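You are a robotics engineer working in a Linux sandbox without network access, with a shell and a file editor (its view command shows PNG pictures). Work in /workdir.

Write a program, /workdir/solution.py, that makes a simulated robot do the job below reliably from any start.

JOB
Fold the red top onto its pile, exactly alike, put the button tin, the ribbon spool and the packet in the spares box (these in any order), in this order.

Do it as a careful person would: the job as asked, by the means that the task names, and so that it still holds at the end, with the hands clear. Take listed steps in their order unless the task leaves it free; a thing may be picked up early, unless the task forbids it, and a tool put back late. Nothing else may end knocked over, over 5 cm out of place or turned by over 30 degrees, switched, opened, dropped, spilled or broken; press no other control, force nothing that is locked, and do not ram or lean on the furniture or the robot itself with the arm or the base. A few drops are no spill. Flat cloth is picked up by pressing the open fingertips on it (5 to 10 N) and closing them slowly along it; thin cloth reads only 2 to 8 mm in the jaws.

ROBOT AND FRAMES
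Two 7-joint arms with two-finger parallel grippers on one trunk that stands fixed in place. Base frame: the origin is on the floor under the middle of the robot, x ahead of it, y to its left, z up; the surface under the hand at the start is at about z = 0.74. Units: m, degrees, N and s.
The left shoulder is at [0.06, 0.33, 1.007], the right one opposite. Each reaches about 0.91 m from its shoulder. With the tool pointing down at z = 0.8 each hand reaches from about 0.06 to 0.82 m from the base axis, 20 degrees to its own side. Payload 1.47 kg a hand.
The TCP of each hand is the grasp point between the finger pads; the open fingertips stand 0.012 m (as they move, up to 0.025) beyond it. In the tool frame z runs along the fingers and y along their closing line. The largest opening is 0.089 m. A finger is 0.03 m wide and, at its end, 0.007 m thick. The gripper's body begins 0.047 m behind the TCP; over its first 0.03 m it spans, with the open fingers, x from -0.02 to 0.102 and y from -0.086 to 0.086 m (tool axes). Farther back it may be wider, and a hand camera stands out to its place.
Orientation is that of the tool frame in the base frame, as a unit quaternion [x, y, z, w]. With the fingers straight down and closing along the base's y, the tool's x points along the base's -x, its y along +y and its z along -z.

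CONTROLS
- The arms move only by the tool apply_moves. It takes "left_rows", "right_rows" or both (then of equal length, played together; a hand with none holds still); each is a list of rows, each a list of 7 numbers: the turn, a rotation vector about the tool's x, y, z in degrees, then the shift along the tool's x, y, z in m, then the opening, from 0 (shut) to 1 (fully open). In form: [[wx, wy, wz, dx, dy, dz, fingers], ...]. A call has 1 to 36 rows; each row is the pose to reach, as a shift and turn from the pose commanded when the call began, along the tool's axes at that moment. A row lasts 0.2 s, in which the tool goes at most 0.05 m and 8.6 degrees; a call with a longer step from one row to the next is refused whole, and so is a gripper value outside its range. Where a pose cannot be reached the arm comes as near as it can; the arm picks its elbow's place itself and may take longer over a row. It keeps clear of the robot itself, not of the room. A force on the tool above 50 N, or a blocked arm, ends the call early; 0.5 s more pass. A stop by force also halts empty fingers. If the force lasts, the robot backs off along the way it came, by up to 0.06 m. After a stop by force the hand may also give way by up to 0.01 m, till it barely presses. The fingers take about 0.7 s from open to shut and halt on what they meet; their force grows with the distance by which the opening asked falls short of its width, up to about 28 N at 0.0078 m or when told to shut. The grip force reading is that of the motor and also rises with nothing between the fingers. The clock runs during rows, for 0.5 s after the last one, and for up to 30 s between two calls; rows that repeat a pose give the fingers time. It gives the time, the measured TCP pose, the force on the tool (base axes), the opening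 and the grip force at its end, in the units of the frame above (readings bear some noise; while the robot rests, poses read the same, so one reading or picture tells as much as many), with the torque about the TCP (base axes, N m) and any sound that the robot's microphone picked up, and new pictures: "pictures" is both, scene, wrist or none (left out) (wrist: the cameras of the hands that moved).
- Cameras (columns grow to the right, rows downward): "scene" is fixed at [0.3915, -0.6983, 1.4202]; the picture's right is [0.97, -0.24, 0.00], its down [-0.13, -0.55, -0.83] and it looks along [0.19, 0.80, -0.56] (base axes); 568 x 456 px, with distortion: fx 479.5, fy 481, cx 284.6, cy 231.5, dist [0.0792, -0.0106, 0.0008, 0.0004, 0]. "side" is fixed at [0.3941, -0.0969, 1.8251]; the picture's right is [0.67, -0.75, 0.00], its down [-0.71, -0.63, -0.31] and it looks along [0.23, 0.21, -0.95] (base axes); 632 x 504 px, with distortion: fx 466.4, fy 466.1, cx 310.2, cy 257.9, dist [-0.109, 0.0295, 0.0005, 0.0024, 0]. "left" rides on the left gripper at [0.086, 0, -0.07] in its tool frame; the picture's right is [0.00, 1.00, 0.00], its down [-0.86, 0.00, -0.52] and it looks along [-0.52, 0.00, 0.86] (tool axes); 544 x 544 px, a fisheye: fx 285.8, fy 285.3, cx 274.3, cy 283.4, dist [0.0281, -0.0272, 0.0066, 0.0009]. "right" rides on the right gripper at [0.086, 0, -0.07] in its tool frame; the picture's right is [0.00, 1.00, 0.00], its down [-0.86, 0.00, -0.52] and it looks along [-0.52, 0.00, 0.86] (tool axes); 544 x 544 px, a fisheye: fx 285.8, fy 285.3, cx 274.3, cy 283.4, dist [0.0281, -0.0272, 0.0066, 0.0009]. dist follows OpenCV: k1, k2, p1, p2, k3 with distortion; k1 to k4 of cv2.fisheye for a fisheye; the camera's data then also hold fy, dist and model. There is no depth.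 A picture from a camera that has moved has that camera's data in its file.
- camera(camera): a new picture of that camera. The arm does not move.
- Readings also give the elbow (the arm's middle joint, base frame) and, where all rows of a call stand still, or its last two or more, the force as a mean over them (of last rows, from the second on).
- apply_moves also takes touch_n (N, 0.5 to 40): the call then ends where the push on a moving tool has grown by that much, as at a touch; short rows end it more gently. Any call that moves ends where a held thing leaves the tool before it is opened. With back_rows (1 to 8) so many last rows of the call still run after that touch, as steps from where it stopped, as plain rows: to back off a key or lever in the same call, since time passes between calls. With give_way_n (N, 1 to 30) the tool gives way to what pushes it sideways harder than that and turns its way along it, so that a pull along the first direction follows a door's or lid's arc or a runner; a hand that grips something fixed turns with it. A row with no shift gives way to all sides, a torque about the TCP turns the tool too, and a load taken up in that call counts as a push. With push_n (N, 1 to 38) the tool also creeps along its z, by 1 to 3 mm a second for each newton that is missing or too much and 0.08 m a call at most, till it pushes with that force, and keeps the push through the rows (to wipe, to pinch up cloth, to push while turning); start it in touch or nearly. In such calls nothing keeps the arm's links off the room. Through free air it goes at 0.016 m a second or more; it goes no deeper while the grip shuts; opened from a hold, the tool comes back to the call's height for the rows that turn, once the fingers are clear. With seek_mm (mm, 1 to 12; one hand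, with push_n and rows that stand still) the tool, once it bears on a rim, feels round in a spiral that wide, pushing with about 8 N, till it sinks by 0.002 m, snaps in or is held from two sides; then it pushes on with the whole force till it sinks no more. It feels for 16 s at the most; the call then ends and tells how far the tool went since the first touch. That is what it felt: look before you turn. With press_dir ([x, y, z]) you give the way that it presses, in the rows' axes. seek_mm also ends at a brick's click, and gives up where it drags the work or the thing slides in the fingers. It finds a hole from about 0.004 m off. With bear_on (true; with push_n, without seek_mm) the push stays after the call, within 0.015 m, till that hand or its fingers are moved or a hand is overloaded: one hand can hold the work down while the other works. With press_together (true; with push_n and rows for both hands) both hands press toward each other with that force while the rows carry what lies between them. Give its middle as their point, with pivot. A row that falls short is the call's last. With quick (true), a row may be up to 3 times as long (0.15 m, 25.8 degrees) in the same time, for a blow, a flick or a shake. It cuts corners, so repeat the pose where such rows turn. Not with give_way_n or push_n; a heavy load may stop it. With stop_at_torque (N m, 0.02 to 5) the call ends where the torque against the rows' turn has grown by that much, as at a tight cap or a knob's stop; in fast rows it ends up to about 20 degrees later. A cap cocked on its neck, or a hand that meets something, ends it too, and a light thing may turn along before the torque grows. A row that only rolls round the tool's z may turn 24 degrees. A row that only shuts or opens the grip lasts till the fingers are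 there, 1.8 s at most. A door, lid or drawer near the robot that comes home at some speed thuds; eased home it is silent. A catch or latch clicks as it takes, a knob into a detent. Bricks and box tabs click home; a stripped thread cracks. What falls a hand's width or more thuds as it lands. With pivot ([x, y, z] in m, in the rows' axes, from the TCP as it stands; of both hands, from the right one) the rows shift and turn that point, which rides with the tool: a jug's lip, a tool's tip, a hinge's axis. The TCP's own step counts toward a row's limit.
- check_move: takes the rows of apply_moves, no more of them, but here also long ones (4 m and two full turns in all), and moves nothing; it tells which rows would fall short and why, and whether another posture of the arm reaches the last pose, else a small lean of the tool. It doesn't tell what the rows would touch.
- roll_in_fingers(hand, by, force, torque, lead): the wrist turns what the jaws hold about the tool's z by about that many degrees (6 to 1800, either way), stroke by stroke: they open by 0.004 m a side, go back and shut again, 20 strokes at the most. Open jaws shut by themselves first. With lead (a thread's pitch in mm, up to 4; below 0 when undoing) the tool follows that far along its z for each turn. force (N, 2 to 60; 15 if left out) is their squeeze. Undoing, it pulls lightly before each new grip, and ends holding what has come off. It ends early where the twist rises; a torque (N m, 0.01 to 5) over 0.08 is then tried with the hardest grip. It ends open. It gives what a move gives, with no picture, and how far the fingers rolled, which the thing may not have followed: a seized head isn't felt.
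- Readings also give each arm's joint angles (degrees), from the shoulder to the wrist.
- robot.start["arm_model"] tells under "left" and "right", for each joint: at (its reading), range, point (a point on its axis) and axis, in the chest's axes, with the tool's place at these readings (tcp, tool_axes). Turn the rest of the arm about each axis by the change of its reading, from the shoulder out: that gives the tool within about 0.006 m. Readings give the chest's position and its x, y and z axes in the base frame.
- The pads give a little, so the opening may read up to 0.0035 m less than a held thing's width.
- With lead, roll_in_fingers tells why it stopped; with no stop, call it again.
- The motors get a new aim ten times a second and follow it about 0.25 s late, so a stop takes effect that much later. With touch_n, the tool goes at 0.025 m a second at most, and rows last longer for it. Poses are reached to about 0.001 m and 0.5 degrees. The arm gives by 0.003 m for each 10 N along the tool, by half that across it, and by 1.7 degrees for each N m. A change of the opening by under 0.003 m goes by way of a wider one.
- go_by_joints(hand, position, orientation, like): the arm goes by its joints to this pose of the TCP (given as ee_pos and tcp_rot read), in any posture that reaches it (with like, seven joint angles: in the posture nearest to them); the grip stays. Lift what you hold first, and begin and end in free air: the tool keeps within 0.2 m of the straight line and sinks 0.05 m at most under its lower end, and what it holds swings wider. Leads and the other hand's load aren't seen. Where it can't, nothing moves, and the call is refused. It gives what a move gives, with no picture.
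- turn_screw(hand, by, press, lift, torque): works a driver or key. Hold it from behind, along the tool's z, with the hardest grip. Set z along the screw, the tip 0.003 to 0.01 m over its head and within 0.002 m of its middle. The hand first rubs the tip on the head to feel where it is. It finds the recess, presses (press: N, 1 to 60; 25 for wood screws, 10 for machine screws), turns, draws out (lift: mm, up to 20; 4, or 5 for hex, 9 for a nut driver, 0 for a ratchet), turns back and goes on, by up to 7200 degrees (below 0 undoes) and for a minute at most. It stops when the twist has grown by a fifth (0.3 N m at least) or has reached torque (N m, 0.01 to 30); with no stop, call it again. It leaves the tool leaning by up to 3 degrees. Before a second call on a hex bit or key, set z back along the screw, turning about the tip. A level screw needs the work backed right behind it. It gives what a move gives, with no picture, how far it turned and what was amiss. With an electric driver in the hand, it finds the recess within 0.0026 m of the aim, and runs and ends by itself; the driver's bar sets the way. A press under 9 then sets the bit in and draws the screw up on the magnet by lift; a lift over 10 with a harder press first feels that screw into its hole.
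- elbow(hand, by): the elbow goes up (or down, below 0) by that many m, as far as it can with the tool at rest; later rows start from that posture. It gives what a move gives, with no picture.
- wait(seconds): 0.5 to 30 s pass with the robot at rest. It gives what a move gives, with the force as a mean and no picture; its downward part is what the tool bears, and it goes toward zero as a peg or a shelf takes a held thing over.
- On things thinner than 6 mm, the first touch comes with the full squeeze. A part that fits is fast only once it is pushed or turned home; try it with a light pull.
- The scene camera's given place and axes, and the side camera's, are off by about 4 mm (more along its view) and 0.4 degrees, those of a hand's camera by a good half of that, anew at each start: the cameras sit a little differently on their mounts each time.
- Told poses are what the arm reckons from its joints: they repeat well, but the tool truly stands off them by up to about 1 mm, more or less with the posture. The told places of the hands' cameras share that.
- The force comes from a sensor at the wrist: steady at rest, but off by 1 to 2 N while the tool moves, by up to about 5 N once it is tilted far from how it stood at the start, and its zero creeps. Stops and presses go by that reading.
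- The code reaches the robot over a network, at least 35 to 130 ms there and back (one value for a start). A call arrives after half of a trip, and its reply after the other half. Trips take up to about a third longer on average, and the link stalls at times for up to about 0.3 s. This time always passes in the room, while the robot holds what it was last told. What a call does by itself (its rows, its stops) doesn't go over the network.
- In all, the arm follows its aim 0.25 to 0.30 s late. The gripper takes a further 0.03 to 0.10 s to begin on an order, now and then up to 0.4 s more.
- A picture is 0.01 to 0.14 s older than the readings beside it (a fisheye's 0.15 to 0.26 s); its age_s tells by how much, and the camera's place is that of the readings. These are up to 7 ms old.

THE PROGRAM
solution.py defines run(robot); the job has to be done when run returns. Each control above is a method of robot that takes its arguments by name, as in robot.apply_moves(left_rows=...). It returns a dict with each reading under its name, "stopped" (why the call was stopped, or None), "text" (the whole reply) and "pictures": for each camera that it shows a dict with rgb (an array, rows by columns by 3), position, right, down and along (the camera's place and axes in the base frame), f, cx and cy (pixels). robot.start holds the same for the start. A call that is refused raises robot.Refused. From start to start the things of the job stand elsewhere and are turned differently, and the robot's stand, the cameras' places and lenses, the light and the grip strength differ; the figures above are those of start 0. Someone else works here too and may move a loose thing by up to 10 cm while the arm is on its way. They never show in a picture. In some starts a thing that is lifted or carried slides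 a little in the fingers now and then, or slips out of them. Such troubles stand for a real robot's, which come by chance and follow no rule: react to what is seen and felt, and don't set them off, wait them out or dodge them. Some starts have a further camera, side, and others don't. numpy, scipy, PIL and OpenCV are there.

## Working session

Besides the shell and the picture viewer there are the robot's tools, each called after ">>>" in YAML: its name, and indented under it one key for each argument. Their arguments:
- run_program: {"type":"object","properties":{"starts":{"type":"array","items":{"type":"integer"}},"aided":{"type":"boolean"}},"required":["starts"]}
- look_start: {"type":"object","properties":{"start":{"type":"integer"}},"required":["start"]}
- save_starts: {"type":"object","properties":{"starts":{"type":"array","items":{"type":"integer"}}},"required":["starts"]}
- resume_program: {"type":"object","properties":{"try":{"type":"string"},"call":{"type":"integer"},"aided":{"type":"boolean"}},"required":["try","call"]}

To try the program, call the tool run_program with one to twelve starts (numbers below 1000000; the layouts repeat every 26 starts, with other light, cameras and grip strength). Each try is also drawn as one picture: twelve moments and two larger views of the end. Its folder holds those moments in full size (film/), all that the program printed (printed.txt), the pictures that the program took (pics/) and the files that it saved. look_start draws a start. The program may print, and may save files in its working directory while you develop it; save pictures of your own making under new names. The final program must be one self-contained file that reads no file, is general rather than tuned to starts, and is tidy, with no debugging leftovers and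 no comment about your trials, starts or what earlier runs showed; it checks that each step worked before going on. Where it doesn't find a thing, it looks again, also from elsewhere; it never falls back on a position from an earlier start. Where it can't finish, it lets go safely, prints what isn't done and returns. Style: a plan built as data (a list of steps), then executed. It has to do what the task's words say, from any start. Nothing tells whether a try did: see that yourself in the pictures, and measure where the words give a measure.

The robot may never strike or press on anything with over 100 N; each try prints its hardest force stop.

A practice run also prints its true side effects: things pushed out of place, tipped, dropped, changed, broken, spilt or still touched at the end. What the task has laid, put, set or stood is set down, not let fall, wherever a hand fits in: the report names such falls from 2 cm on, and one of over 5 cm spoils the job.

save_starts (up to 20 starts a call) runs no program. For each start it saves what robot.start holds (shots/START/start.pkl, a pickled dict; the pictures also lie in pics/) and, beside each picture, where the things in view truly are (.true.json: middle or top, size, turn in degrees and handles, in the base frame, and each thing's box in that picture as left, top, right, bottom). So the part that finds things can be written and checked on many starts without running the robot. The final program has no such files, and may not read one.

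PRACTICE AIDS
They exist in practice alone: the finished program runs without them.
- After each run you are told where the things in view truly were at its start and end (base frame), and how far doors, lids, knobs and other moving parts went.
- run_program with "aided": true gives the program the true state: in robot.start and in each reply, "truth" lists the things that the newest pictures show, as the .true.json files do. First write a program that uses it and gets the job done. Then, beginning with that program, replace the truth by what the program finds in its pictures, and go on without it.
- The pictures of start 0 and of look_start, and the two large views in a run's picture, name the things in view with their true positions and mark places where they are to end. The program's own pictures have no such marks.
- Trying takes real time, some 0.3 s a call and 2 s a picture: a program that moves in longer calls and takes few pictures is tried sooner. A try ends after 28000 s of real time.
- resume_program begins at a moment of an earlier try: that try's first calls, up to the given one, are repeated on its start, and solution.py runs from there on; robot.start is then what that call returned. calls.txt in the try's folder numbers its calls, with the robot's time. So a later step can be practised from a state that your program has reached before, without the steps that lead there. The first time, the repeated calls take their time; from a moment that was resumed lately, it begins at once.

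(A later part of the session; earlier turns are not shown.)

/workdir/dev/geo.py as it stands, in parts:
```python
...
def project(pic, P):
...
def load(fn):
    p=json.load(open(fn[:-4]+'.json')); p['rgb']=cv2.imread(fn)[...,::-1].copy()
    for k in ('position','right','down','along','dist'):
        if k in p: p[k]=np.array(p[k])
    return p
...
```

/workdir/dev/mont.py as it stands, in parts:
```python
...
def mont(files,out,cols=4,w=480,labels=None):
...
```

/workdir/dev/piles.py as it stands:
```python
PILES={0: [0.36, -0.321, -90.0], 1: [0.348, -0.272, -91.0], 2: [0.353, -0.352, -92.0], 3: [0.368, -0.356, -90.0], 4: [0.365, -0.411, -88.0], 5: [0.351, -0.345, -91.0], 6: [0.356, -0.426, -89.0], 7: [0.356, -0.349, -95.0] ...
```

```bash
cd /workdir/dev; cat c1b_things.py c3_spares.py
```

```text
class Thing:
    """A rigid thing, known by its outline and by the looks of bands along it.

    A band is (look, from, to, weight), in metres outward from the outline.
    """

    def __init__(self, name, size, level, least, *bands):
        self.name, self.size, self.level, self.least, self.bands = name, size, TABLE + level, least, bands
        self.angles = [0] if len(size) == 1 else range(0, 90, 3) if size[0] == size[1] else range(0, 180, 6)
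        self.xy, self.angle = None, 0

    def outside(self, offsets, angle):
        """How far places, given from its middle, lie outside its outline."""
        if len(self.size) == 1:
            return np.linalg.norm(offsets, axis=-1) - self.size[0] / 2
        return (abs(offsets @ np.array([unit(angle), unit(angle + 90)]).T) - np.divide(self.size, 2)).max(-1)

    def spot(self, picture, near=None, within=0.13):
        """Look for it in a picture and note its place; tells whether it was there."""
        step = 0.0025 if near is None else 0.001
        spans = [(0.25, 0.98), (-0.75, 0.5)] if near is None else np.add.outer(near, np.array([-1, 1]) * (within + self.size[0]))
        xy = grid(*spans, step)
        fields = looks(picture, xy, self.level)
        half = round((0.7 * self.size[0] + 0.01) / step) * step
        offsets = grid((-half, half + step / 2), (-half, half + step / 2), step)
        allowed = ndimage.minimum_filter(fields["seen"], round(1.2 * self.size[0] / step))
        if near is not None:
            allowed &= np.linalg.norm(xy - near, axis=2) < within

        def side_fit(distance, way):
            facing = offsets @ way > 0.5 * np.linalg.norm(offsets, axis=2)
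            masks = [facing * np.clip(np.minimum(distance - low, high - distance) / step + 0.5, 0, 1)
                     for _, low, high, _ in self.bands]
            return sum(cv2.filter2D(fields[look], -1, np.float32(weight * mask / mask.sum()))
                       for (look, _, _, weight), mask in zip(self.bands, masks))

        def fit(angle):
            distance = self.outside(offsets, angle)
            sides = [side_fit(distance, unit(angle + turn)) for turn in range(0, 360, 90)]
            return allowed * (np.min(sides, axis=0) + np.mean(sides, axis=0)) / 2

        angle = max(self.angles[::2 if near is None else 1], key=lambda angle: fit(angle).max())
        scores = fit(angle)
        self.score = scores.max()
        if scores.max() < self.least:
            return False
        best = xy.reshape(-1, 2)[scores.argmax()]
        self.xy = xy[(scores > 0.85 * scores.max()) & (np.linalg.norm(xy - best, axis=2) < 0.02)].mean(0)
        self.angle = angle
        return True


def looks(picture, xy, z):
    """How teal, how warm (wood or orange) and how white each place is."""
    red, green, blue = np.moveaxis(cv2.GaussianBlur(tints(picture, xy, z), (0, 0), 0.6) + 1e-3, -1, 0)
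    return {"teal": np.clip((0.76 * green - red) / 0.1, 0, 1),
            "warm": np.clip(np.minimum(red / blue - 1.2, 3 * (0.95 - blue / green)) / 0.3, 0, 1),
            "white": np.minimum(red, blue),
            "seen": green > 0.002}


def spares():
    return [Thing("ribbon spool", (0.044,), 0.029, 0.14, ("white", -0.005, 0, 1), ("white", 0, 0.005, -1), ("warm", -0.005, 0, -0.5)),
            Thing("button tin", (0.04,), 0.018, 0.35, ("teal", -0.01, 0, 1), ("teal", 0, 0.01, -0.5)),
            Thing("packet", (0.055, 0.035), 0.025, 0.75, ("warm", -0.004, 0, 0.8), ("warm", -1, -0.006, -1), ("white", -1, -0.006, 0.5))]


def spares_box():
    return Thing("spares box", (0.14, 0.14), 0.043, 0.5, ("warm", -0.008, 0, 1), ("warm", 0, 0.008, -0.7))


def rectangle(patch):
    """Middle, heading of the long side (the one nearest to ahead) and size of the rectangle around a patch."""
    middle, size, angle = cv2.minAreaRect(patch.astype(np.float32))
    return np.array(middle), wrap(angle + 90 * (size[1] > size[0]), 180), sorted(size, reverse=True)


def squareness(patch):
    return len(patch) * 0.002 ** 2 / np.prod(rectangle(patch)[2])


def level_at(xy, first, second):
    """The height of a patterned surface: the level on which two pictures of it agree best."""
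    places = xy + grid((-0.07, 0.07), (-0.06, 0.06), 0.002)
    return max(np.arange(TABLE, TABLE + 0.16, 0.002), key=lambda z: np.corrcoef(
        [sample(picture, places, z)[..., 1].ravel() for picture in (first, second)])[0, 1])


class Table:
    """What is known of the things on the table, and the handling of the small ones."""

    VIEWS = [("right", (0.6, -0.17)), ("left", (0.6, 0.15)), ("right", (0.6, -0.45)),
             ("right", (0.42, -0.15)), ("left", (0.44, 0.3))]
    PLACES = {"ribbon spool": (0.033, 0.023), "button tin": (-0.034, 0.024), "packet": (0, -0.027)}  # in the box

    def __init__(self, arms):
        self.arms = arms
        self.spares, self.box, self.pile = spares(), spares_box(), None

    def note(self, *a):
        pass

    def views(self):
        return (self.arms.look(hand, xy, 1.1) for hand, xy in self.VIEWS)

    def find(self, *things):
        for picture in self.views():
            things = [thing for thing in things if not thing.spot(picture)]
            self.note("find")
            if not things:
                return picture
        raise Trouble(f"the {things[0].name} isn't in view")

    def find_pile(self):
        for first in self.views():
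            for patch in red_patches(first, TABLE + 0.06):
                if squareness(patch) > 0.84:
                    above = self.arms.look("right", patch.mean(0) - (0.02, 0), 1.05)
                    top = level_at(patch.mean(0), first, above)
                    xy, angle, size = rectangle(min(red_patches(above, top - 0.003), default=patch,
                                                    key=lambda other: length(other.mean(0) - patch.mean(0))))
                    self.pile = Thing("pile", size, top - TABLE, 0)
                    self.pile.xy, self.pile.angle = xy, angle
                    self.note("pile", xy, angle, np.array(size), top, squareness(patch))
                    return
        raise Trouble("the pile isn't in view")

    def free_place(self, picture, hand, thing, taken):
        """A bare, even place near a thing that the hand reaches, away from where taken() is true."""
        xy = grid((0.42, 0.86), (self.pile.xy[1] - 0.2, 0.2), 0.004)
        fields = looks(picture, xy, TABLE + 0.01)
        uneven = ndimage.morphological_gradient(fields["white"], 3) > 0.12
        room = 0.004 * ndimage.distance_transform_edt(np.pad(~uneven & fields["seen"], 1))[1:-1, 1:-1]
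        for other in [self.box, self.pile, *self.spares]:
            room = np.minimum(room, other.outside(xy - other.xy, other.angle) - 0.05 * (other is self.pile))
        far = np.linalg.norm(xy - SHOULDER[hand][:2], axis=2) - 0.72
        cost = np.linalg.norm(xy - thing.xy, axis=2) - 12 * np.minimum(room, 0.058) + 4 * np.maximum(far, 0) + 9 * taken(xy)
        return xy.reshape(-1, 2)[cost.argmin()]

    def hold_on(self, hand, thing):
        """The turn of the hand that leaves it most room around a thing, and the thing's width that way."""
        easy = heading(thing.xy - SHOULDER[hand][:2]) + 180
        if len(thing.size) == 1:
            holds = [(easy + turn, thing.size[0]) for turn in range(-90, 91, 10)]
        else:
            holds = [(easy + wrap(thing.angle + 90 * turn - easy), thing.size[1 - turn % 2]) for turn in range(4)]

        def merit(hold):
            yaw, width = hold

            def points(along, across):
                return thing.xy + [a * side * unit(yaw + 90) - b * unit(yaw) for a in along for b in across for side in (-1, 1)]

            fingers = points(width / 2 + np.array([0.004, 0.012, 0.02, 0.028]), (-0.015, 0, 0.015))
            room = min(abs(other.outside(fingers - other.xy, other.angle)).min()
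                       for other in [self.box, *self.spares] if other is not thing)
            body = self.pile.outside(points((0, 0.08), (-0.03, 0.04, 0.11)) - self.pile.xy, self.pile.angle).min()
            return 3 * min(room, 0.015) + min(body, 0.02) - width - (abs(yaw - easy) / 300) ** 4

        return max(holds, key=merit)

    def pick(self, hand, thing):
        """Take a thing up; tells the pose in which it was gripped."""
        arms = self.arms
        for _ in range(4):
            expected = thing.xy
            yaw, width = self.hold_on(hand, thing)
            over = reach(hand, thing.xy, TABLE + 0.11, yaw, grip=min(1, (width + 0.026) / JAW))
            arms.move({hand: reach(hand, thing.xy, TABLE + 0.16, yaw)}, {hand: over}, {hand: pose()})
            if not thing.spot(arms.picture(hand), expected, 0.06):
                self.note("gone", thing.name, thing.score)
                raise Trouble(f"the {thing.name} is no longer there")
            self.note("over", thing.name, thing.xy - expected)
            if length(thing.xy - expected) < 0.012:
                break
        over[:2], over[2] = thing.xy, TABLE + 0.045
        over[3] += wrap(thing.angle - yaw, 90) * (len(thing.size) > 1)
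        arms.move({hand: over})
        ground = arms.touch(hand, TABLE + 0.012, TABLE - 0.012)
        if ground > TABLE + 0.014:
            self.note("landed", ground)
            raise Trouble(f"a finger came down on something beside the {thing.name}")
        over[6] = width / JAW
        over[2] = ground + 0.004 + clearance(over)
        arms.move({hand: pose(z=over[2])}, {hand: pose(grip=over[6] - 0.15), "rows": 4}, {hand: pose(grip=0)})
        self.note("gripped", ground)
        if not width - 0.022 < arms.width(hand) < width + 0.008:
            raise Slipped(f"the fingers didn't get the {thing.name}")
        return over, over[2] - ground

    def put(self, hand, held, xy, yaw, highest):
        """Carry what is held low over the table and set it down; tells whether it came low enough."""
        arms, (grasp, rise) = self.arms, held
        lean = length(grasp[4:6]) * unit(heading(grasp[4:6]) + yaw - grasp[3])
        arms.move({hand: pose(z=TABLE + 0.048 + rise)}, {hand: pose(xy, TABLE + 0.056 + rise, yaw, lean)}, speed=0.15)
        self.note("carried")
        if arms.width(hand) < 0.012:
            raise Slipped("the hand is empty")
        arms.touch(hand, TABLE + 0.02 + rise, TABLE - 0.006 + rise)
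        self.note("down", arms.state[hand][2] - rise)
        if arms.state[hand][2] - rise > highest:
            return False
        arms.move({hand: pose(z=arms.state[hand][2] + 0.001, grip=(arms.width(hand) + 0.011) / JAW), "rows": 2},
                  {hand: pose(), "rows": 3}, {hand: pose(z=TABLE + 0.07), "speed": 0.1})
        return True

    def carry(self, hand, thing, xy, angle=None):
        held = self.pick(hand, thing)
        yaw = held[0][3]
        if angle is not None:
            yaw = 180 + angle + wrap(yaw - thing.angle, 180) * (len(thing.size) > 1)
        if not self.put(hand, held, xy, yaw, TABLE + 0.028):
            self.put(hand, held, held[0][:2], held[0][3], math.inf)
            raise Trouble(f"the place for the {thing.name} wasn't free")
        thing.xy = xy

    def clear(self, taken):
        """Move the spares aside that lie where taken() is true."""
        for _ in range(5):
            picture = self.find(self.box, *self.spares)
            in_the_way = [thing for thing in self.spares if taken(thing.xy, 0)]
            if not in_the_way:
                return
            thing = min(in_the_way, key=lambda thing: length(thing.xy - SHOULDER["right"][:2]))
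            far = {hand: length(thing.xy - SHOULDER[hand][:2]) for hand in HANDS}
            hand = "left" if far["right"] > max(0.79, far["left"]) else "right"
            self.carry(hand, thing, self.free_place(picture, hand, thing, lambda xy: taken(xy, 0.025)))
        raise Trouble("the place for folding isn't clear")

    def boxed(self, thing):
        """Look into the box: tells whether the thing lies in it."""
        for _ in range(2):
            picture = self.arms.look("right", self.box.xy - (0.08, 0), 1.0)
            if self.box.spot(picture, self.box.xy, 0.05):
                seen = [spare for spare in self.spares if spare.spot(picture)]
                self.note("box")
                if thing not in seen:
                    self.find(thing)
                return self.box.outside(thing.xy - self.box.xy, self.box.angle) < -0.016
            self.find(self.box)
        raise Trouble("the spares box isn't in view")

    def put_away(self, name):
        thing = next(spare for spare in self.spares if spare.name == name)
        if self.boxed(thing):
            return
        angle = wrap(self.box.angle, 90)
        ahead, left = self.PLACES[name]
        self.carry("right", thing, self.box.xy + ahead * unit(angle) + left * unit(angle + 90), angle)
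        if not self.boxed(thing):
            raise Trouble(f"the {name} isn't in the box")
```

```bash
cd /workdir/runs; for s in 3 10; do echo "== $s"; sed -n '/\[end\]/,$p' 014_start$s/log.txt | cut -c1-190 | head -60; done; ls 014_start3 014_start3/pics | head -80
```

```text
== 3
[end] 175/2165 scene
   top [[0.429,-0.296,0.813],[0.375,-0.389,0.813],[0.36,-0.309,0.84],[0.373,-0.39,0.831]] neck [0.468, -0.352, 0.819] open 0.25 z 0.853
[box] 177/2172
     tin 0.85 [1 5] | pool 0.11 [-5  3] t19 | cket 1.14 [-2  4]a-4 |  box 0.90 [0 2]a0
[find] 183/2182
    pool 0.14 [-5  3] t19
[find] 186/2188
    pool 0.14 [-5  3] t19
[find] 188/2192
    pool 0.09 [-5  3] t19
[find] 191/2196
    pool 0.31 [-3  1] t19
[over] 193/2201 r:[0.512,-0.116,0.85] y205 l[0,0] Fz0 w70.4 j5 ribbon spool [-0.002, -0.0]
    pool 0.17 [-6  1] t19
   TEXT right joints allow a turn about the tool's z of: [210.0, -210.0] stopped in row 14 (right hand): the force on the tool changed by as much as was asked; the commanded pose now lies on
[gripped] 200/2211 r:[0.509,-0.114,0.753] y205 l[0,0] Fz0 w45.3 j4 0.749
[carried] 203/2215 r:[0.643,-0.315,0.799] y180 l[0,0] Fz0 w45.3 j-5
   TEXT right joints allow a turn about the tool's z of: [200.0, -210.0] stopped in row 9 (right hand): the force on the tool changed by as much as was asked; the commanded pose now lies on 
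[down] 206/2220 r:[0.642,-0.314,0.766] y180 l[0,0] Fz1 w45.3 j-5 0.762
[box] 213/2235
     tin 0.86 [0 5] | pool 0.57 [-1  2] | cket 1.12 [-2  3]a-4 |  box 0.89 [-1  1]a0
[box] 217/2241
     tin 0.86 [0 5] | pool 0.58 [-1  2] | cket 1.11 [-2  3]a-4 |  box 0.89 [-1  1]a0
[gone] 223/2251 r:[0.667,-0.214,0.85] y231 l[0,0] Fz-0 w66.3 j3 button tin 0.19989409
     tin 0.20 [0 5]
TROUBLE the button tin is no longer there
[box] 228/2260
     tin 0.86 [0 5] | pool 0.58 [-1  2] | cket 1.11 [-2  3]a-4 |  box 0.90 [-1  1]a0
[gone] 234/2267 r:[0.667,-0.214,0.85] y231 l[0,0] Fz0 w65.7 j3 button tin 0.1975933
     tin 0.20 [0 5]
TROUBLE the button tin is no longer there
[box] 239/2278
     tin 0.86 [0 5] | pool 0.58 [-1  2] | cket 1.13 [-2  3]a-4 |  box 0.89 [0 2]a0
[gone] 244/2285 r:[0.667,-0.214,0.85] y231 l[0,0] Fz0 w66.0 j4 button tin 0.20678782
     tin 0.21 [0 5]
TROUBLE the button tin is no longer there
[box] 249/2295
     tin 0.86 [0 5] | pool 0.58 [-1  2] | cket 1.11 [-2  3]a-4 |  box 0.89 [-1  1]a0
[gone] 255/2306 r:[0.667,-0.214,0.85] y231 l[0,0] Fz0 w65.7 j1 button tin 0.19690487
     tin 0.20 [0 5]
TROUBLE the button tin is no longer there
[box] 260/2317
     tin 0.86 [0 5] | pool 0.57 [-1  2] | cket 1.10 [-2  3]a-4 |  box 0.90 [-1  1]a0
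[over] 265/2324 r:[0.578,-0.209,0.85] y192 l[0,0] Fz1 w60.8 j-0 packet [-0.0, -0.002]
    cket 1.31 [-3  2]a2
   TEXT right joints allow a turn about the tool's z of: [220.0, -210.0] stopped in row 12 (right hand): the force on the tool changed by as much as was asked; the commanded pose now lies on
[gripped] 273/2333 r:[0.578,-0.211,0.754] y198 l[0,0] Fz0 w0.0 j0 0.749
TROUBLE the fingers didn't get the packet
[box] 277/2343
     tin 0.87 [-1  4] | pool 0.59 [-1  2] | cket 1.08 [0 3]a-4 |  box 0.89 [-1  1]a0
[over] 283/2350 r:[0.613,-0.158,0.85] y192 l[0,0] Fz0 w61.1 j3 packet [-0.002, -0.002]
    cket 1.32 [-3  2]a2
   TEXT right joints allow a turn about the tool's z of: [210.0, -210.0] stopped in row 12 (right hand): the force on the tool changed by as much as was asked; the commanded pose now lies on
[gripped] 290/2365 r:[0.61,-0.158,0.754] y198 l[0,0] Fz0 w34.4 j4 0.749
[carried] 293/2371 r:[0.609,-0.365,0.8] y180 l[0,0] Fz0 w34.4 j-4
   TEXT right joints allow a turn about the tool's z of: [210.0, -210.0] stopped in row 14 (right hand): the force on the tool changed by as much as was asked; the commanded pose now lies on
[down] 296/2380 r:[0.611,-0.366,0.757] y180 l[0,0] Fz1 w34.4 j-3 0.753
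[box] 302/2393
     tin 0.86 [0 5] | pool 0.60 [-1  2] | cket 1.22 [-3  1]a0 |  box 0.90 [-1  1]a0
== 10
[end] 168/2028 scene
   top [[0.4,-0.277,0.819],[0.321,-0.421,0.812],[0.291,-0.364,0.831],[0.393,-0.316,0.824]] neck [0.447, -0.388, 0.813] open 0.32 z 0.858
[box] 170/2036
     tin 0.47 [-8  1] | pool 0.10 [-2 -1] | cket 1.06 [-1  1]a0 |  box 0.90 [2 1]a1
[find] 176/2047
    pool 0.26 [-2 -1]
[over] 179/2053 r:[0.751,-0.166,0.85] y193 l[4,1] Fz0 w69.6 j1 ribbon spool [0.003, 0.0]
    pool 0.32 [ 1 -1]
   TEXT right joints allow a turn about the tool's z of: [190.0, -190.0] stopped in row 18 (right hand): the force on the tool changed by as much as was asked; the commanded pose now lies on
[gripped] 187/2065 r:[0.752,-0.164,0.745] y193 l[4,1] Fz0 w43.7 j1 0.741
[carried] 189/2069 r:[0.639,-0.236,0.8] y180 l[4,0] Fz-0 w43.7 j-3
   TEXT right joints allow a turn about the tool's z of: [200.0, -220.0] stopped in row 14 (right hand): the force on the tool changed by as much as was asked; the commanded pose now lies on
[down] 193/2076 r:[0.639,-0.236,0.758] y180 l[4,0] Fz0 w43.7 j-2 0.754
[box] 198/2087
     tin 0.89 [-5  0] | pool 0.49 [-1  1] | cket 1.07 [-2  1]a0 |  box 0.89 [ 0 -1]a1
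[box] 202/2098
     tin 0.87 [-3  0] | pool 0.51 [-1  0] | cket 1.07 [-2  1]a0 |  box 0.89 [1 0]a1
[over] 207/2104 r:[0.753,-0.261,0.85] y186 l[2,0] Fz-0 w66.1 j-2 button tin [0.002, -0.0]
     tin 0.93 [-1 -1]
   TEXT right joints allow a turn about the tool's z of: [190.0, -190.0] stopped in row 17 (right hand): the force on the tool changed by as much as was asked; the commanded pose now lies on
[gripped] 216/2116 r:[0.755,-0.262,0.745] y186 l[2,0] Fz-0 w0.0 j-2 0.741
TROUBLE the fingers didn't get the button tin
[box] 220/2128
     tin 0.00 [-60 -63] | pool 0.49 [-1  1] | cket 1.08 [-2  1]a0 |  box 0.89 [ 0 -1]a1
[find] 225/2134
     tin 0.91 [0 0]
[over] 228/2138 r:[0.815,-0.199,0.85] y190 l[16,3] Fz0 w66.1 j2 button tin [-0.001, -0.001]
     tin 0.94 [-1 -1]
   TEXT right joints allow a turn about the tool's z of: [190.0, -190.0] stopped in row 17 (right hand): the force on the tool changed by as much as was asked; the commanded pose now lies on
[gripped] 235/2147 r:[0.814,-0.2,0.749] y190 l[16,3] Fz0 w39.5 j2 0.742
[carried] 239/2151 r:[0.57,-0.237,0.803] y180 l[16,0] Fz-0 w39.5 j-4
   TEXT right joints allow a turn about the tool's z of: [210.0, -230.0] stopped in row 13 (right hand): the force on the tool changed by as much as was asked; the commanded pose now lies on
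[down] 242/2156 r:[0.571,-0.236,0.762] y180 l[16,0] Fz0 w39.5 j-5 0.755
[box] 247/2166
     tin 0.93 [-2  1] | pool 0.50 [-1  0] | cket 1.08 [-2  1]a0 |  box 0.90 [ 1 -1]a1
[box] 251/2174
     tin 0.94 [-2  1] | pool 0.51 [-1  0] | cket 1.07 [-2  1]a0 |  box 0.90 [1 0]a1
[over] 257/2182 r:[0.578,-0.104,0.85] y240 l[0,0] Fz-0 w60.9 j5 packet [0.001, -0.003]
    cket 1.30 [-1 -2]a0
   TEXT right joints allow a turn about the tool's z of: [240.0, -170.0] stopped in row 12 (right hand): the force on the tool changed by as much as was asked; the commanded pose now lies on
[gripped] 264/2190 r:[0.579,-0.107,0.754] y240 l[0,0] Fz-0 w34.3 j5 0.75
[carried] 266/2194 r:[0.605,-0.287,0.8] y180 l[0,0] Fz-0 w34.3 j-8
   TEXT right joints allow a turn about the tool's z of: [210.0, -210.0] stopped in row 13 (right hand): the force on the tool changed by as much as was asked; the commanded pose now lies on
[down] 270/2198 r:[0.605,-0.287,0.758] y180 l[0,0] Fz0 w34.3 j-8 0.753
[box] 275/2212
     tin 0.95 [-2  2] | pool 0.52 [-1  1] | cket 1.23 [-1 -1]a0 |  box 0.90 [0 0]a1
014_start3:
calls.txt
film
film.png
log.txt
pics
printed.txt
solution.py

014_start3/pics:
000_left.json
000_left.png
000_right.json
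000_right.png
000_scene.json
000_scene.png
000_side.json
000_side.png
005_left.json
005_left.png
007_right.json
007_right.png
010_left.json
010_left.png
012_right.json
012_right.png
014_right.json
014_right.png
017_left.json
017_left.png
033_left.json
033_left.png
039_scene.json
039_scene.png
046_left.json
046_left.png
060_left.json
060_left.png
074_left.json
074_left.png
086_left.json
086_left.png
094_scene.json
094_scene.png
096_scene.json
096_scene.png
102_right.json
102_right.png
103_scene.json
103_scene.png
105_right.json
105_right.png
108_right.json
108_right.png
111_left.json
111_left.png
113_right.json
113_right.png
115_right.json
115_right.png
117_right.json
117_right.png
128_right.json
128_right.png
130_right.json
130_right.png
133_right.json
133_right.png
137_right.json
137_right.png
139_right.json
139_right.png
144_right.json
144_right.png
146_right.json
146_right.png
151_right.json
151_right.png
153_right.json
153_right.png
```

```bash
cd /workdir/dev; cat mont.py; grep -n "gone" ../runs/014_start6/log.txt | head -1; ls ../runs/014_start6/pics | grep png | tail -22 | tr '\n' ' '; python -c "
from mont import mont
import cv2
f=['../runs/014_start3/pics/137_right.png','../runs/014_start3/pics/133_right.png','../runs/014_start3/pics/117_right.png']
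mont([cv2.imread(x) for x in f],'a.png',3,544,f)"
```

```text
import sys,cv2,numpy as np
def mont(files,out,cols=4,w=480,labels=None):
    ims=[]
    for i,f in enumerate(files):
        im=cv2.imread(f) if isinstance(f,str) else f
        if im is None: im=np.zeros((100,100,3),np.uint8)
        s=w/im.shape[1]; im=cv2.resize(im,None,fx=s,fy=s,interpolation=cv2.INTER_AREA if s<1 else cv2.INTER_CUBIC)
        lab=labels[i] if labels else (f[-28:] if isinstance(f,str) else str(i))
        cv2.putText(im,lab,(3,14),0,0.45,(0,255,255),1,cv2.LINE_AA)
        ims.append(im)
    h=max(i.shape[0] for i in ims); w=max(i.shape[1] for i in ims)
    rows=(len(ims)+cols-1)//cols
    M=np.zeros((rows*h,cols*w,3),np.uint8)
    for i,im in enumerate(ims): M[i//cols*h:i//cols*h+im.shape[0],i%cols*w:i%cols*w+im.shape[1]]=im
    cv2.imwrite(out,M)
if __name__=='__main__':
    mont(sys.argv[4:],sys.argv[1],int(sys.argv[2]),int(sys.argv[3]))
74:[gone] 210/2265 r:[0.619,-0.277,0.85] y245 l[0,0] Fz0 w66.1 j-16 button tin 0.30775422
044_left.png 059_left.png 073_left.png 085_left.png 093_scene.png 095_scene.png 101_right.png 102_scene.png 104_right.png 106_right.png 117_right.png 120_right.png 122_right.png 127_right.png 129_right.png 134_right.png 136_right.png 140_right.png 143_right.png 147_right.png 149_right.png 160_right.png 
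```

View /workdir/dev/a.png

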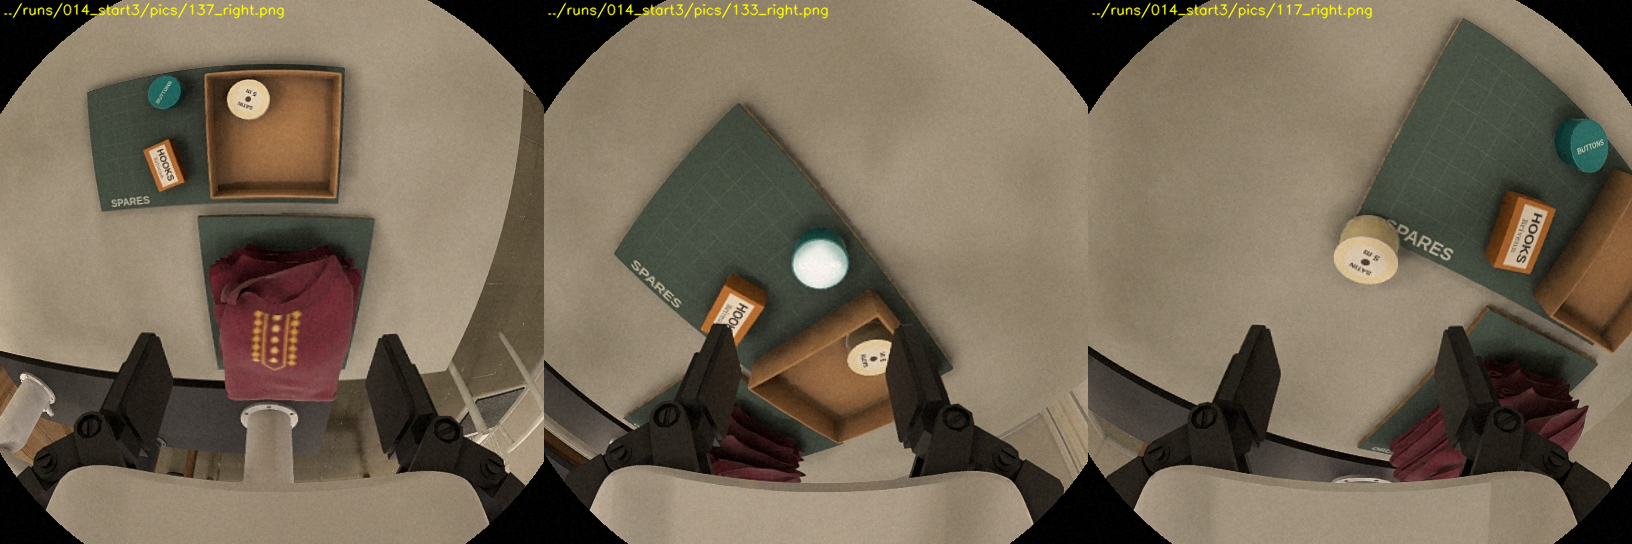

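```bash
cd /workdir/dev; W=300 python show.py 014 2,3,4,5 3,6,19,22 && python -c "
import cv2,numpy as np
a=cv2.imread('a.png');b=cv2.imread('b.png');print(a.shape,b.shape)
b=np.vstack([cv2.resize(b[:,i*340:(i+1)*340],(300,300)) for i in range(4)])
cv2.imwrite('a.png',np.hstack([a,b]))"; cat fin.py geo.py; cut -c1-200 ../runs/014_start19/log.txt | sed -n '1,/\[end\]/p'
```

```text
(1204, 1200, 3) (341, 1360, 3)
import sys,re
from geo import *; from mont import mont
exec(open('/workdir/dev/piles.py').read())
def br(im): return (255*np.clip(im/np.percentile(im,90)*0.85,0,1)**0.7).astype(np.uint8)
def fin(f,z=0.822,n=400,half=0.18):
    s=int(re.search(r'start(\d+)',f).group(1))%26; x,y,a=PILES[s][:3]; res=2*half/n
    im=np.ascontiguousarray(br(ortho(load(f),z=z,x0=x-half,x1=x+half,y0=y-half,y1=y+half,res=res)[...,::-1]))
    a=np.radians(a+90); u=np.array([np.cos(a),np.sin(a)]); v=np.array([-u[1],u[0]])
    for m,c in ((0,(0,255,0)),(0.015,(0,255,255))):
        P=np.array([(0.1145+m)*i*u+(0.0945+m)*j*v for i,j in((1,1),(1,-1),(-1,-1),(-1,1))])
        cv2.polylines(im,[np.int32(np.c_[(half-P[:,1])/res,(half-P[:,0])/res])],True,c,1)
    return im
if __name__=='__main__':
    fs=sys.argv[2:]
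    mont([fin(f) for f in fs],'/workdir/dev/b.png',int(sys.argv[1]),400,[f.split('/')[-3]+' '+f.split('/')[-1][:3] for f in fs])
import numpy as np, cv2, json, pickle, glob
def project(pic, P):
    P=np.asarray(P,float); d=P-np.asarray(pic['position'])
    x=d@np.asarray(pic['right']); y=d@np.asarray(pic['down']); z=d@np.asarray(pic['along'])
    k=np.asarray(pic.get('dist',np.zeros(5))); fy=pic.get('fy',pic['f'])
    if pic.get('model')=='fisheye':
        r=np.hypot(x,y)+1e-12; t=np.arctan2(r,z); t2=t*t
        td=t*(1+t2*(k[0]+t2*(k[1]+t2*(k[2]+t2*k[3]))))
        u,v=td*x/r,td*y/r; ok=t<1.2
    else:
        ok=z>0.05; z=np.where(ok,z,1); a,b=x/z,y/z; r2=a*a+b*b; ok&=r2<1.2
        g=1+r2*(k[0]+r2*(k[1]+r2*k[4]))
        u=a*g+2*k[2]*a*b+k[3]*(r2+2*a*a); v=b*g+k[2]*(r2+2*b*b)+2*k[3]*a*b
    return np.stack([np.where(ok,pic['f']*u+pic['cx'],-9),np.where(ok,fy*v+pic['cy'],-9)],-1)
def ortho(pic,z=0.74,x0=0.0,x1=1.1,y0=-0.9,y1=0.9,res=0.003):
    X,Y=np.meshgrid(np.arange(x1,x0,-res),np.arange(y1,y0,-res),indexing='ij')
    uv=project(pic,np.stack([X,Y,np.full_like(X,z)],-1)).astype(np.float32)
    return cv2.remap(pic['rgb'],uv[...,0],uv[...,1],cv2.INTER_CUBIC)
def load(fn):
    p=json.load(open(fn[:-4]+'.json')); p['rgb']=cv2.imread(fn)[...,::-1].copy()
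    for k in ('position','right','down','along','dist'):
        if k in p: p[k]=np.array(p[k])
    return p
def truth(s):
    T={}
    for f in sorted(glob.glob(f'/workdir/shots/{s}/pics/*.true.json')):
        for t in json.load(open(f))['things']:
            T[(t['name'],str(t.get('centre')))]=t
    return list(T.values())
def start(s): return pickle.load(open(f'/workdir/shots/{s}/start.pkl','rb'))
def grid(im,x1,y1,res,step=0.1):
    im=np.ascontiguousarray(im)
    for x in np.arange(-1,1.5,step):
        r=int(round((x1-x)/res))
        if 0<=r<im.shape[0]: im[r,::4]=(255,255,0); cv2.putText(im,'%.2g'%round(x,2),(0,r),0,0.35,(255,255,0))
    for y in np.arange(-1,1.5,step):
        c=int(round((y1-y)/res))
        if 0<=c<im.shape[1]: im[::4,c]=(255,255,0); cv2.putText(im,'%.2g'%round(y,2),(c,im.shape[0]-3),0,0.3,(255,255,0))
    return im
def things(s):
    L=truth(s%26); T={t['name']:t for t in L if 'centre' in t}
    for t in L:
        if t['name']=='spares box' and 'top' in t and 'spares box' not in T: T['spares box']=dict(centre=[*t['top'][:2],t['top'][2]+0.013],size=[.14,.14,.035],yaw=t['yaw'],tilt=0)
    return T
19 {'peel': [(0.8, 0.2), (0.0, 0.45), (-0.5, 0.9)], 'back': [(0, 1.03), (0.5, 0.65)], 'station': 0.1, 'target': 0.06}
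[pile] 15/50 [0.366, -0.328] 2.603 [0.213, 0.179] 0.81 0.898
[find] 17/62
     tin 0.92 [0 2] | pool 0.29 [-1  2] | cket 1.13 [0 1]a-4 |  box 0.77 [1 5]a1
[near] 26/100 l:[0.3,0.118,0.747] y145 l[16,-11] Fz0 w44.5 j23 r:[0.51,0.173,0.747] y108 l[-6,19] Fz0 w44.0 j17
   top [[0.375,0.075,0.741],[0.392,0.146,0.741],[0.507,0.164,0.741],[0.308,0.126,0.741]] neck [0.448, 0.222, 0.745] open 0.2 z 0.851
[shut] 29/184 l:[0.313,0.134,0.746] y145 l[17,-12] Fz7 w4.0 j14 r:[0.491,0.171,0.748] y108 l[-6,20] Fz6 w3.2 j18
[taut] 34/380 l:[0.6,0.457,1.09] y60 l[0,0] Fz-1 w3.5 j-109 r:[0.6,-0.007,1.09] y220 l[7,4] Fz-0 w3.2 j27 0.232
[laid] 38/505 l:[0.395,0.453,0.748] y60 l[0,0] Fz3 w3.5 j-101 r:[0.395,-0.003,0.748] y220 l[0,0] Fz3 w2.9 j29
[open] 41/565 l:[0.395,0.474,0.848] y60 l[0,0] Fz-0 w30.7 j-70 r:[0.395,-0.024,0.848] y220 l[0,0] Fz0 w30.7 j34
[look] 48/583
   top [[0.667,0.348,0.747],[0.645,0.036,0.744],[0.396,0.008,0.746],[0.401,0.448,0.742]] neck [0.478, 0.226, 0.746] open 0.67 z 0.765
[flat] 48/583 [0.37, 0.216] -4.263 0.291 0.158
[near] 51/605 l:[0.644,0.34,0.743] y176 l[0,0] Fz0 w44.5 j-10 r:[0.625,0.049,0.743] y176 l[0,0] Fz6 w45.1 j22
[shut] 53/666 l:[0.645,0.32,0.742] y176 l[0,0] Fz6 w4.0 j-9 r:[0.625,0.07,0.744] y176 l[0,0] Fz7 w3.5 j21
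[peeled] 57/752 l:[0.23,0.349,0.988] y176 l[-23,2] Fz-1 w4.0 j-8 r:[0.214,0.101,0.988] y176 l[-23,2] Fz-0 w3.5 j39 scene
   top [[0.253,0.347,0.986],[0.231,0.102,0.979],[0.272,0.027,0.763],[0.282,0.455,0.741]] neck [0.288, 0.223, 0.742] open 0.35 z 1.011
[back] 61/819 l:[0.682,0.315,0.746] y176 l[0,0] Fz1 w4.0 j-8 r:[0.666,0.068,0.746] y176 l[5,3] Fz5 w3.5 j21
[open] 65/874 l:[0.684,0.336,0.846] y176 l[0,0] Fz-0 w30.7 j-9 r:[0.665,0.047,0.846] y176 l[5,3] Fz0 w31.7 j22
[look] 71/885
   top [[0.705,0.339,0.752],[0.678,0.037,0.742],[0.371,0.0,0.752],[0.39,0.451,0.759]] neck [0.289, 0.226, 0.742] open 0.91 z 0.767
[flat] 71/885 [0.268, 0.226] -4.833 0.432 0.154
[near] 74/900 l:[0.376,-0.01,0.743] y175 l[0,0] Fz4 w44.8 j11
[shut] 76/938 l:[0.376,0.008,0.743] y175 l[0,0] Fz5 w3.2 j11
[folded] 80/1001 l:[0.398,0.254,0.753] y175 l[-3,-30] Fz0 w3.2 j-11
[open] 82/1039 l:[0.4,0.281,0.853] y175 l[-3,-30] Fz-0 w31.2 j-15
[near] 84/1055 l:[0.397,0.445,0.743] y175 l[0,0] Fz3 w44.5 j-12
[shut] 87/1093 l:[0.395,0.426,0.743] y176 l[0,0] Fz6 w3.5 j-11
[folded] 90/1161 l:[0.374,0.177,0.753] y175 l[3,30] Fz2 w3.5 j25
[open] 93/1210 l:[0.372,0.149,0.853] y175 l[3,30] Fz0 w30.7 j28
[look] 96/1217
   top [[0.693,0.282,0.746],[0.68,0.109,0.752],[0.388,0.226,0.757],[0.365,0.125,0.763]] neck [0.274, 0.218, 0.742] open 0.49 z 0.806
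[near] 99/1236 l:[0.591,0.104,0.743] y175 l[0,0] Fz6 w44.5 j11
[shut] 102/1276 l:[0.591,0.121,0.744] y175 l[0,0] Fz6 w4.5 j11
[folded] 103/1309 l:[0.594,0.139,0.753] y175 l[-3,-30] Fz1 w4.0 j29
[open] 106/1340 l:[0.597,0.179,0.853] y175 l[-3,-30] Fz-0 w30.7 j30
[near] 108/1353 l:[0.606,0.285,0.743] y175 l[0,0] Fz5 w44.5 j15
[shut] 110/1391 l:[0.604,0.268,0.745] y175 l[0,0] Fz6 w5.1 j15
[folded] 112/1419 l:[0.604,0.258,0.753] y175 l[3,30] Fz1 w4.8 j4
[open] 115/1446 l:[0.6,0.218,0.853] y175 l[3,30] Fz0 w30.7 j6
[look] 118/1453
   top [[0.681,0.224,0.746],[0.669,0.173,0.755],[0.391,0.226,0.757],[0.373,0.124,0.761]] neck [0.277, 0.21, 0.742] open 0.39 z 0.806
[strip] 118/1453 [0.259, 0.199] -1.851 0.424 0.003 [0.132, 0.148, 0.146, 0.114, 0.122]
[near] 126/1473 l:[0.677,0.241,0.747] y268 l[0,-12] Fz3 w44.8 j-2 r:[0.673,0.137,0.75] y88 l[1,28] Fz-0 w44.0 j9
[shut] 129/1508 l:[0.654,0.24,0.744] y268 l[-1,-12] Fz5 w3.2 j-3 r:[0.654,0.142,0.748] y88 l[1,28] Fz4 w2.4 j10
[halved] 133/1564 l:[0.307,0.25,0.766] y268 l[0,-12] Fz0 w3.2 j-2 r:[0.303,0.146,0.766] y88 l[0,12] Fz0 w1.9 j4
[open] 136/1598 l:[0.271,0.251,0.866] y268 l[0,-12] Fz-0 w31.2 j2 r:[0.268,0.147,0.866] y88 l[0,12] Fz0 w30.7 j4
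[look] 140/1609
   top [[0.291,0.226,0.791],[0.302,0.172,0.767],[0.36,0.229,0.753],[0.347,0.123,0.753]] neck [0.257, 0.209, 0.742] open 0.24 z 0.792
[packet] 140/1609 [0.467, 0.202] 2.499 0.217 0.17
[near] 148/1633 l:[0.46,0.265,0.748] y268 l[0,-12] Fz6 w49.6 j-7 r:[0.456,0.139,0.748] y88 l[0,12] Fz3 w49.3 j-9
[shut] 150/1700 l:[0.435,0.267,0.75] y268 l[0,-12] Fz5 w6.7 j-7 r:[0.434,0.141,0.751] y88 l[1,12] Fz6 w8.0 j-9
[hang] 153/1779 l:[0.317,0.27,1.055] y268 l[0,-12] Fz-0 w6.4 j-4 r:[0.313,0.144,1.055] y88 l[0,12] Fz-0 w8.0 j-12 scene
   top [[0.281,0.238,0.889],[0.295,0.167,0.907],[0.321,0.231,0.942],[0.285,0.127,0.944]] neck [0.344, 0.197, 0.835] open 0.09 z 1.079
[over] 157/1857 l:[0.512,-0.259,1.05] y273 l[9,-23] Fz-0 w6.4 j24 r:[0.518,-0.384,1.05] y93 l[-1,12] Fz-0 w8.0 j-63 scene
   top [[0.481,-0.302,0.884],[0.492,-0.362,0.906],[0.516,-0.296,0.936],[0.485,-0.402,0.941]] neck [0.532, -0.331, 0.831] open 0.09 z 1.077
[down] 161/1969 l:[0.283,-0.269,0.828] y273 l[1,-12] Fz2 w6.4 j22 r:[0.288,-0.395,0.828] y93 l[-1,12] Fz2 w8.0 j-51
[open] 163/2028 l:[0.255,-0.27,0.928] y273 l[1,-12] Fz-0 w31.7 j23 r:[0.261,-0.396,0.928] y93 l[-1,12] Fz0 w31.2 j-36
[end] 168/2040 sceneTraceback (most recent call last):
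  File "<string>", line 5, in <module>
    cv2.imwrite('a.png',np.hstack([a,b]))
                        ~~~~~~~~~^^^^^^^
    return _nx.concatenate(arrs, 1, dtype=dtype, casting=casting)
           ~~~~~~~~~~~~~~~^^^^^^^^^^^^^^^^^^^^^^^^^^^^^^^^^^^^^^^
ValueError: all the input array dimensions except for the concatenation axis must match exactly, but along dimension 0, the array at index 0 has size 1204 and the array at index 1 has size 1200
```

View /workdir/dev/a.png

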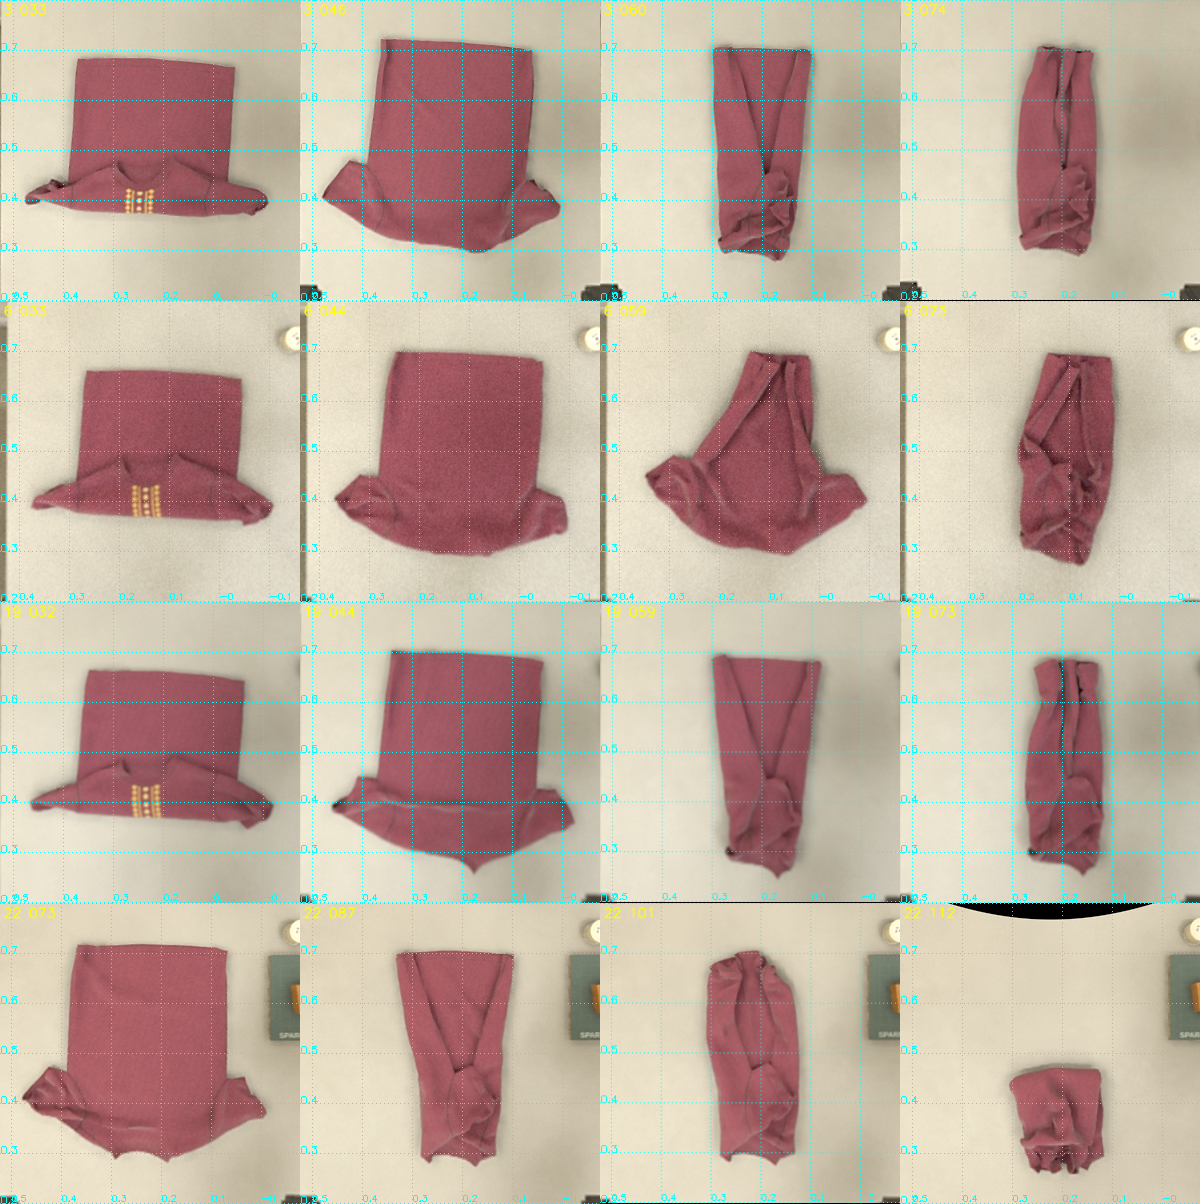

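```bash
cd /workdir/dev; cat crop.py; for s in 3 6 19 22; do grep -A1 "\[end\]" ../runs/014_start$s/log.txt | tail -1; done; python - <<'E'
from geo import *; from mont import mont; from fin import *
ims=[]
b=cv2.imread('b.png')
for i in range(4): ims.append(b[:,i*340:(i+1)*340])
for s in (3,6,19,22):
    f=sorted(glob.glob(f'../runs/014_start{s}/pics/*_scene.png'))[-1]; p=load(f); c=project(p,[*PILES[s][:2],0.8]).astype(int)
    ims.append(br(p['rgb'][max(0,c[1]-100):c[1]+100,max(0,c[0]-125):c[0]+125,::-1]))
mont(ims,'a.png',4,440)
E
```

```text
from geo import *; from mont import mont
def crop(f,P,half=0.3):
    p=load(f); c=project(p,np.array(P)); d=np.linalg.norm(p['position']-P); r=int(p['f']*half/d)
    im=cv2.getRectSubPix(p['rgb'],(2*r,int(1.6*r)),tuple(map(float,c)))[...,::-1]
    return np.ascontiguousarray((255*np.clip(im/np.percentile(im,90)*0.85,0,1)**0.8).astype(np.uint8))
   top [[0.429,-0.296,0.813],[0.375,-0.389,0.813],[0.36,-0.309,0.84],[0.373,-0.39,0.831]] neck [0.468, -0.352, 0.819] open 0.25 z 0.853
   top [[0.406,-0.365,0.813],[0.389,-0.456,0.82],[0.391,-0.403,0.825],[0.38,-0.453,0.828]] neck [0.482, -0.433, 0.806] open 0.32 z 0.847
   top [[0.401,-0.29,0.814],[0.385,-0.375,0.816],[0.395,-0.291,0.828],[0.393,-0.407,0.812]] neck [0.488, -0.338, 0.804] open 0.27 z 0.85
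   top [[0.436,-0.192,0.813],[0.403,-0.327,0.823],[0.365,-0.215,0.847],[0.348,-0.328,0.818]] neck [0.458, -0.272, 0.813] open 0.27 z 0.853
```

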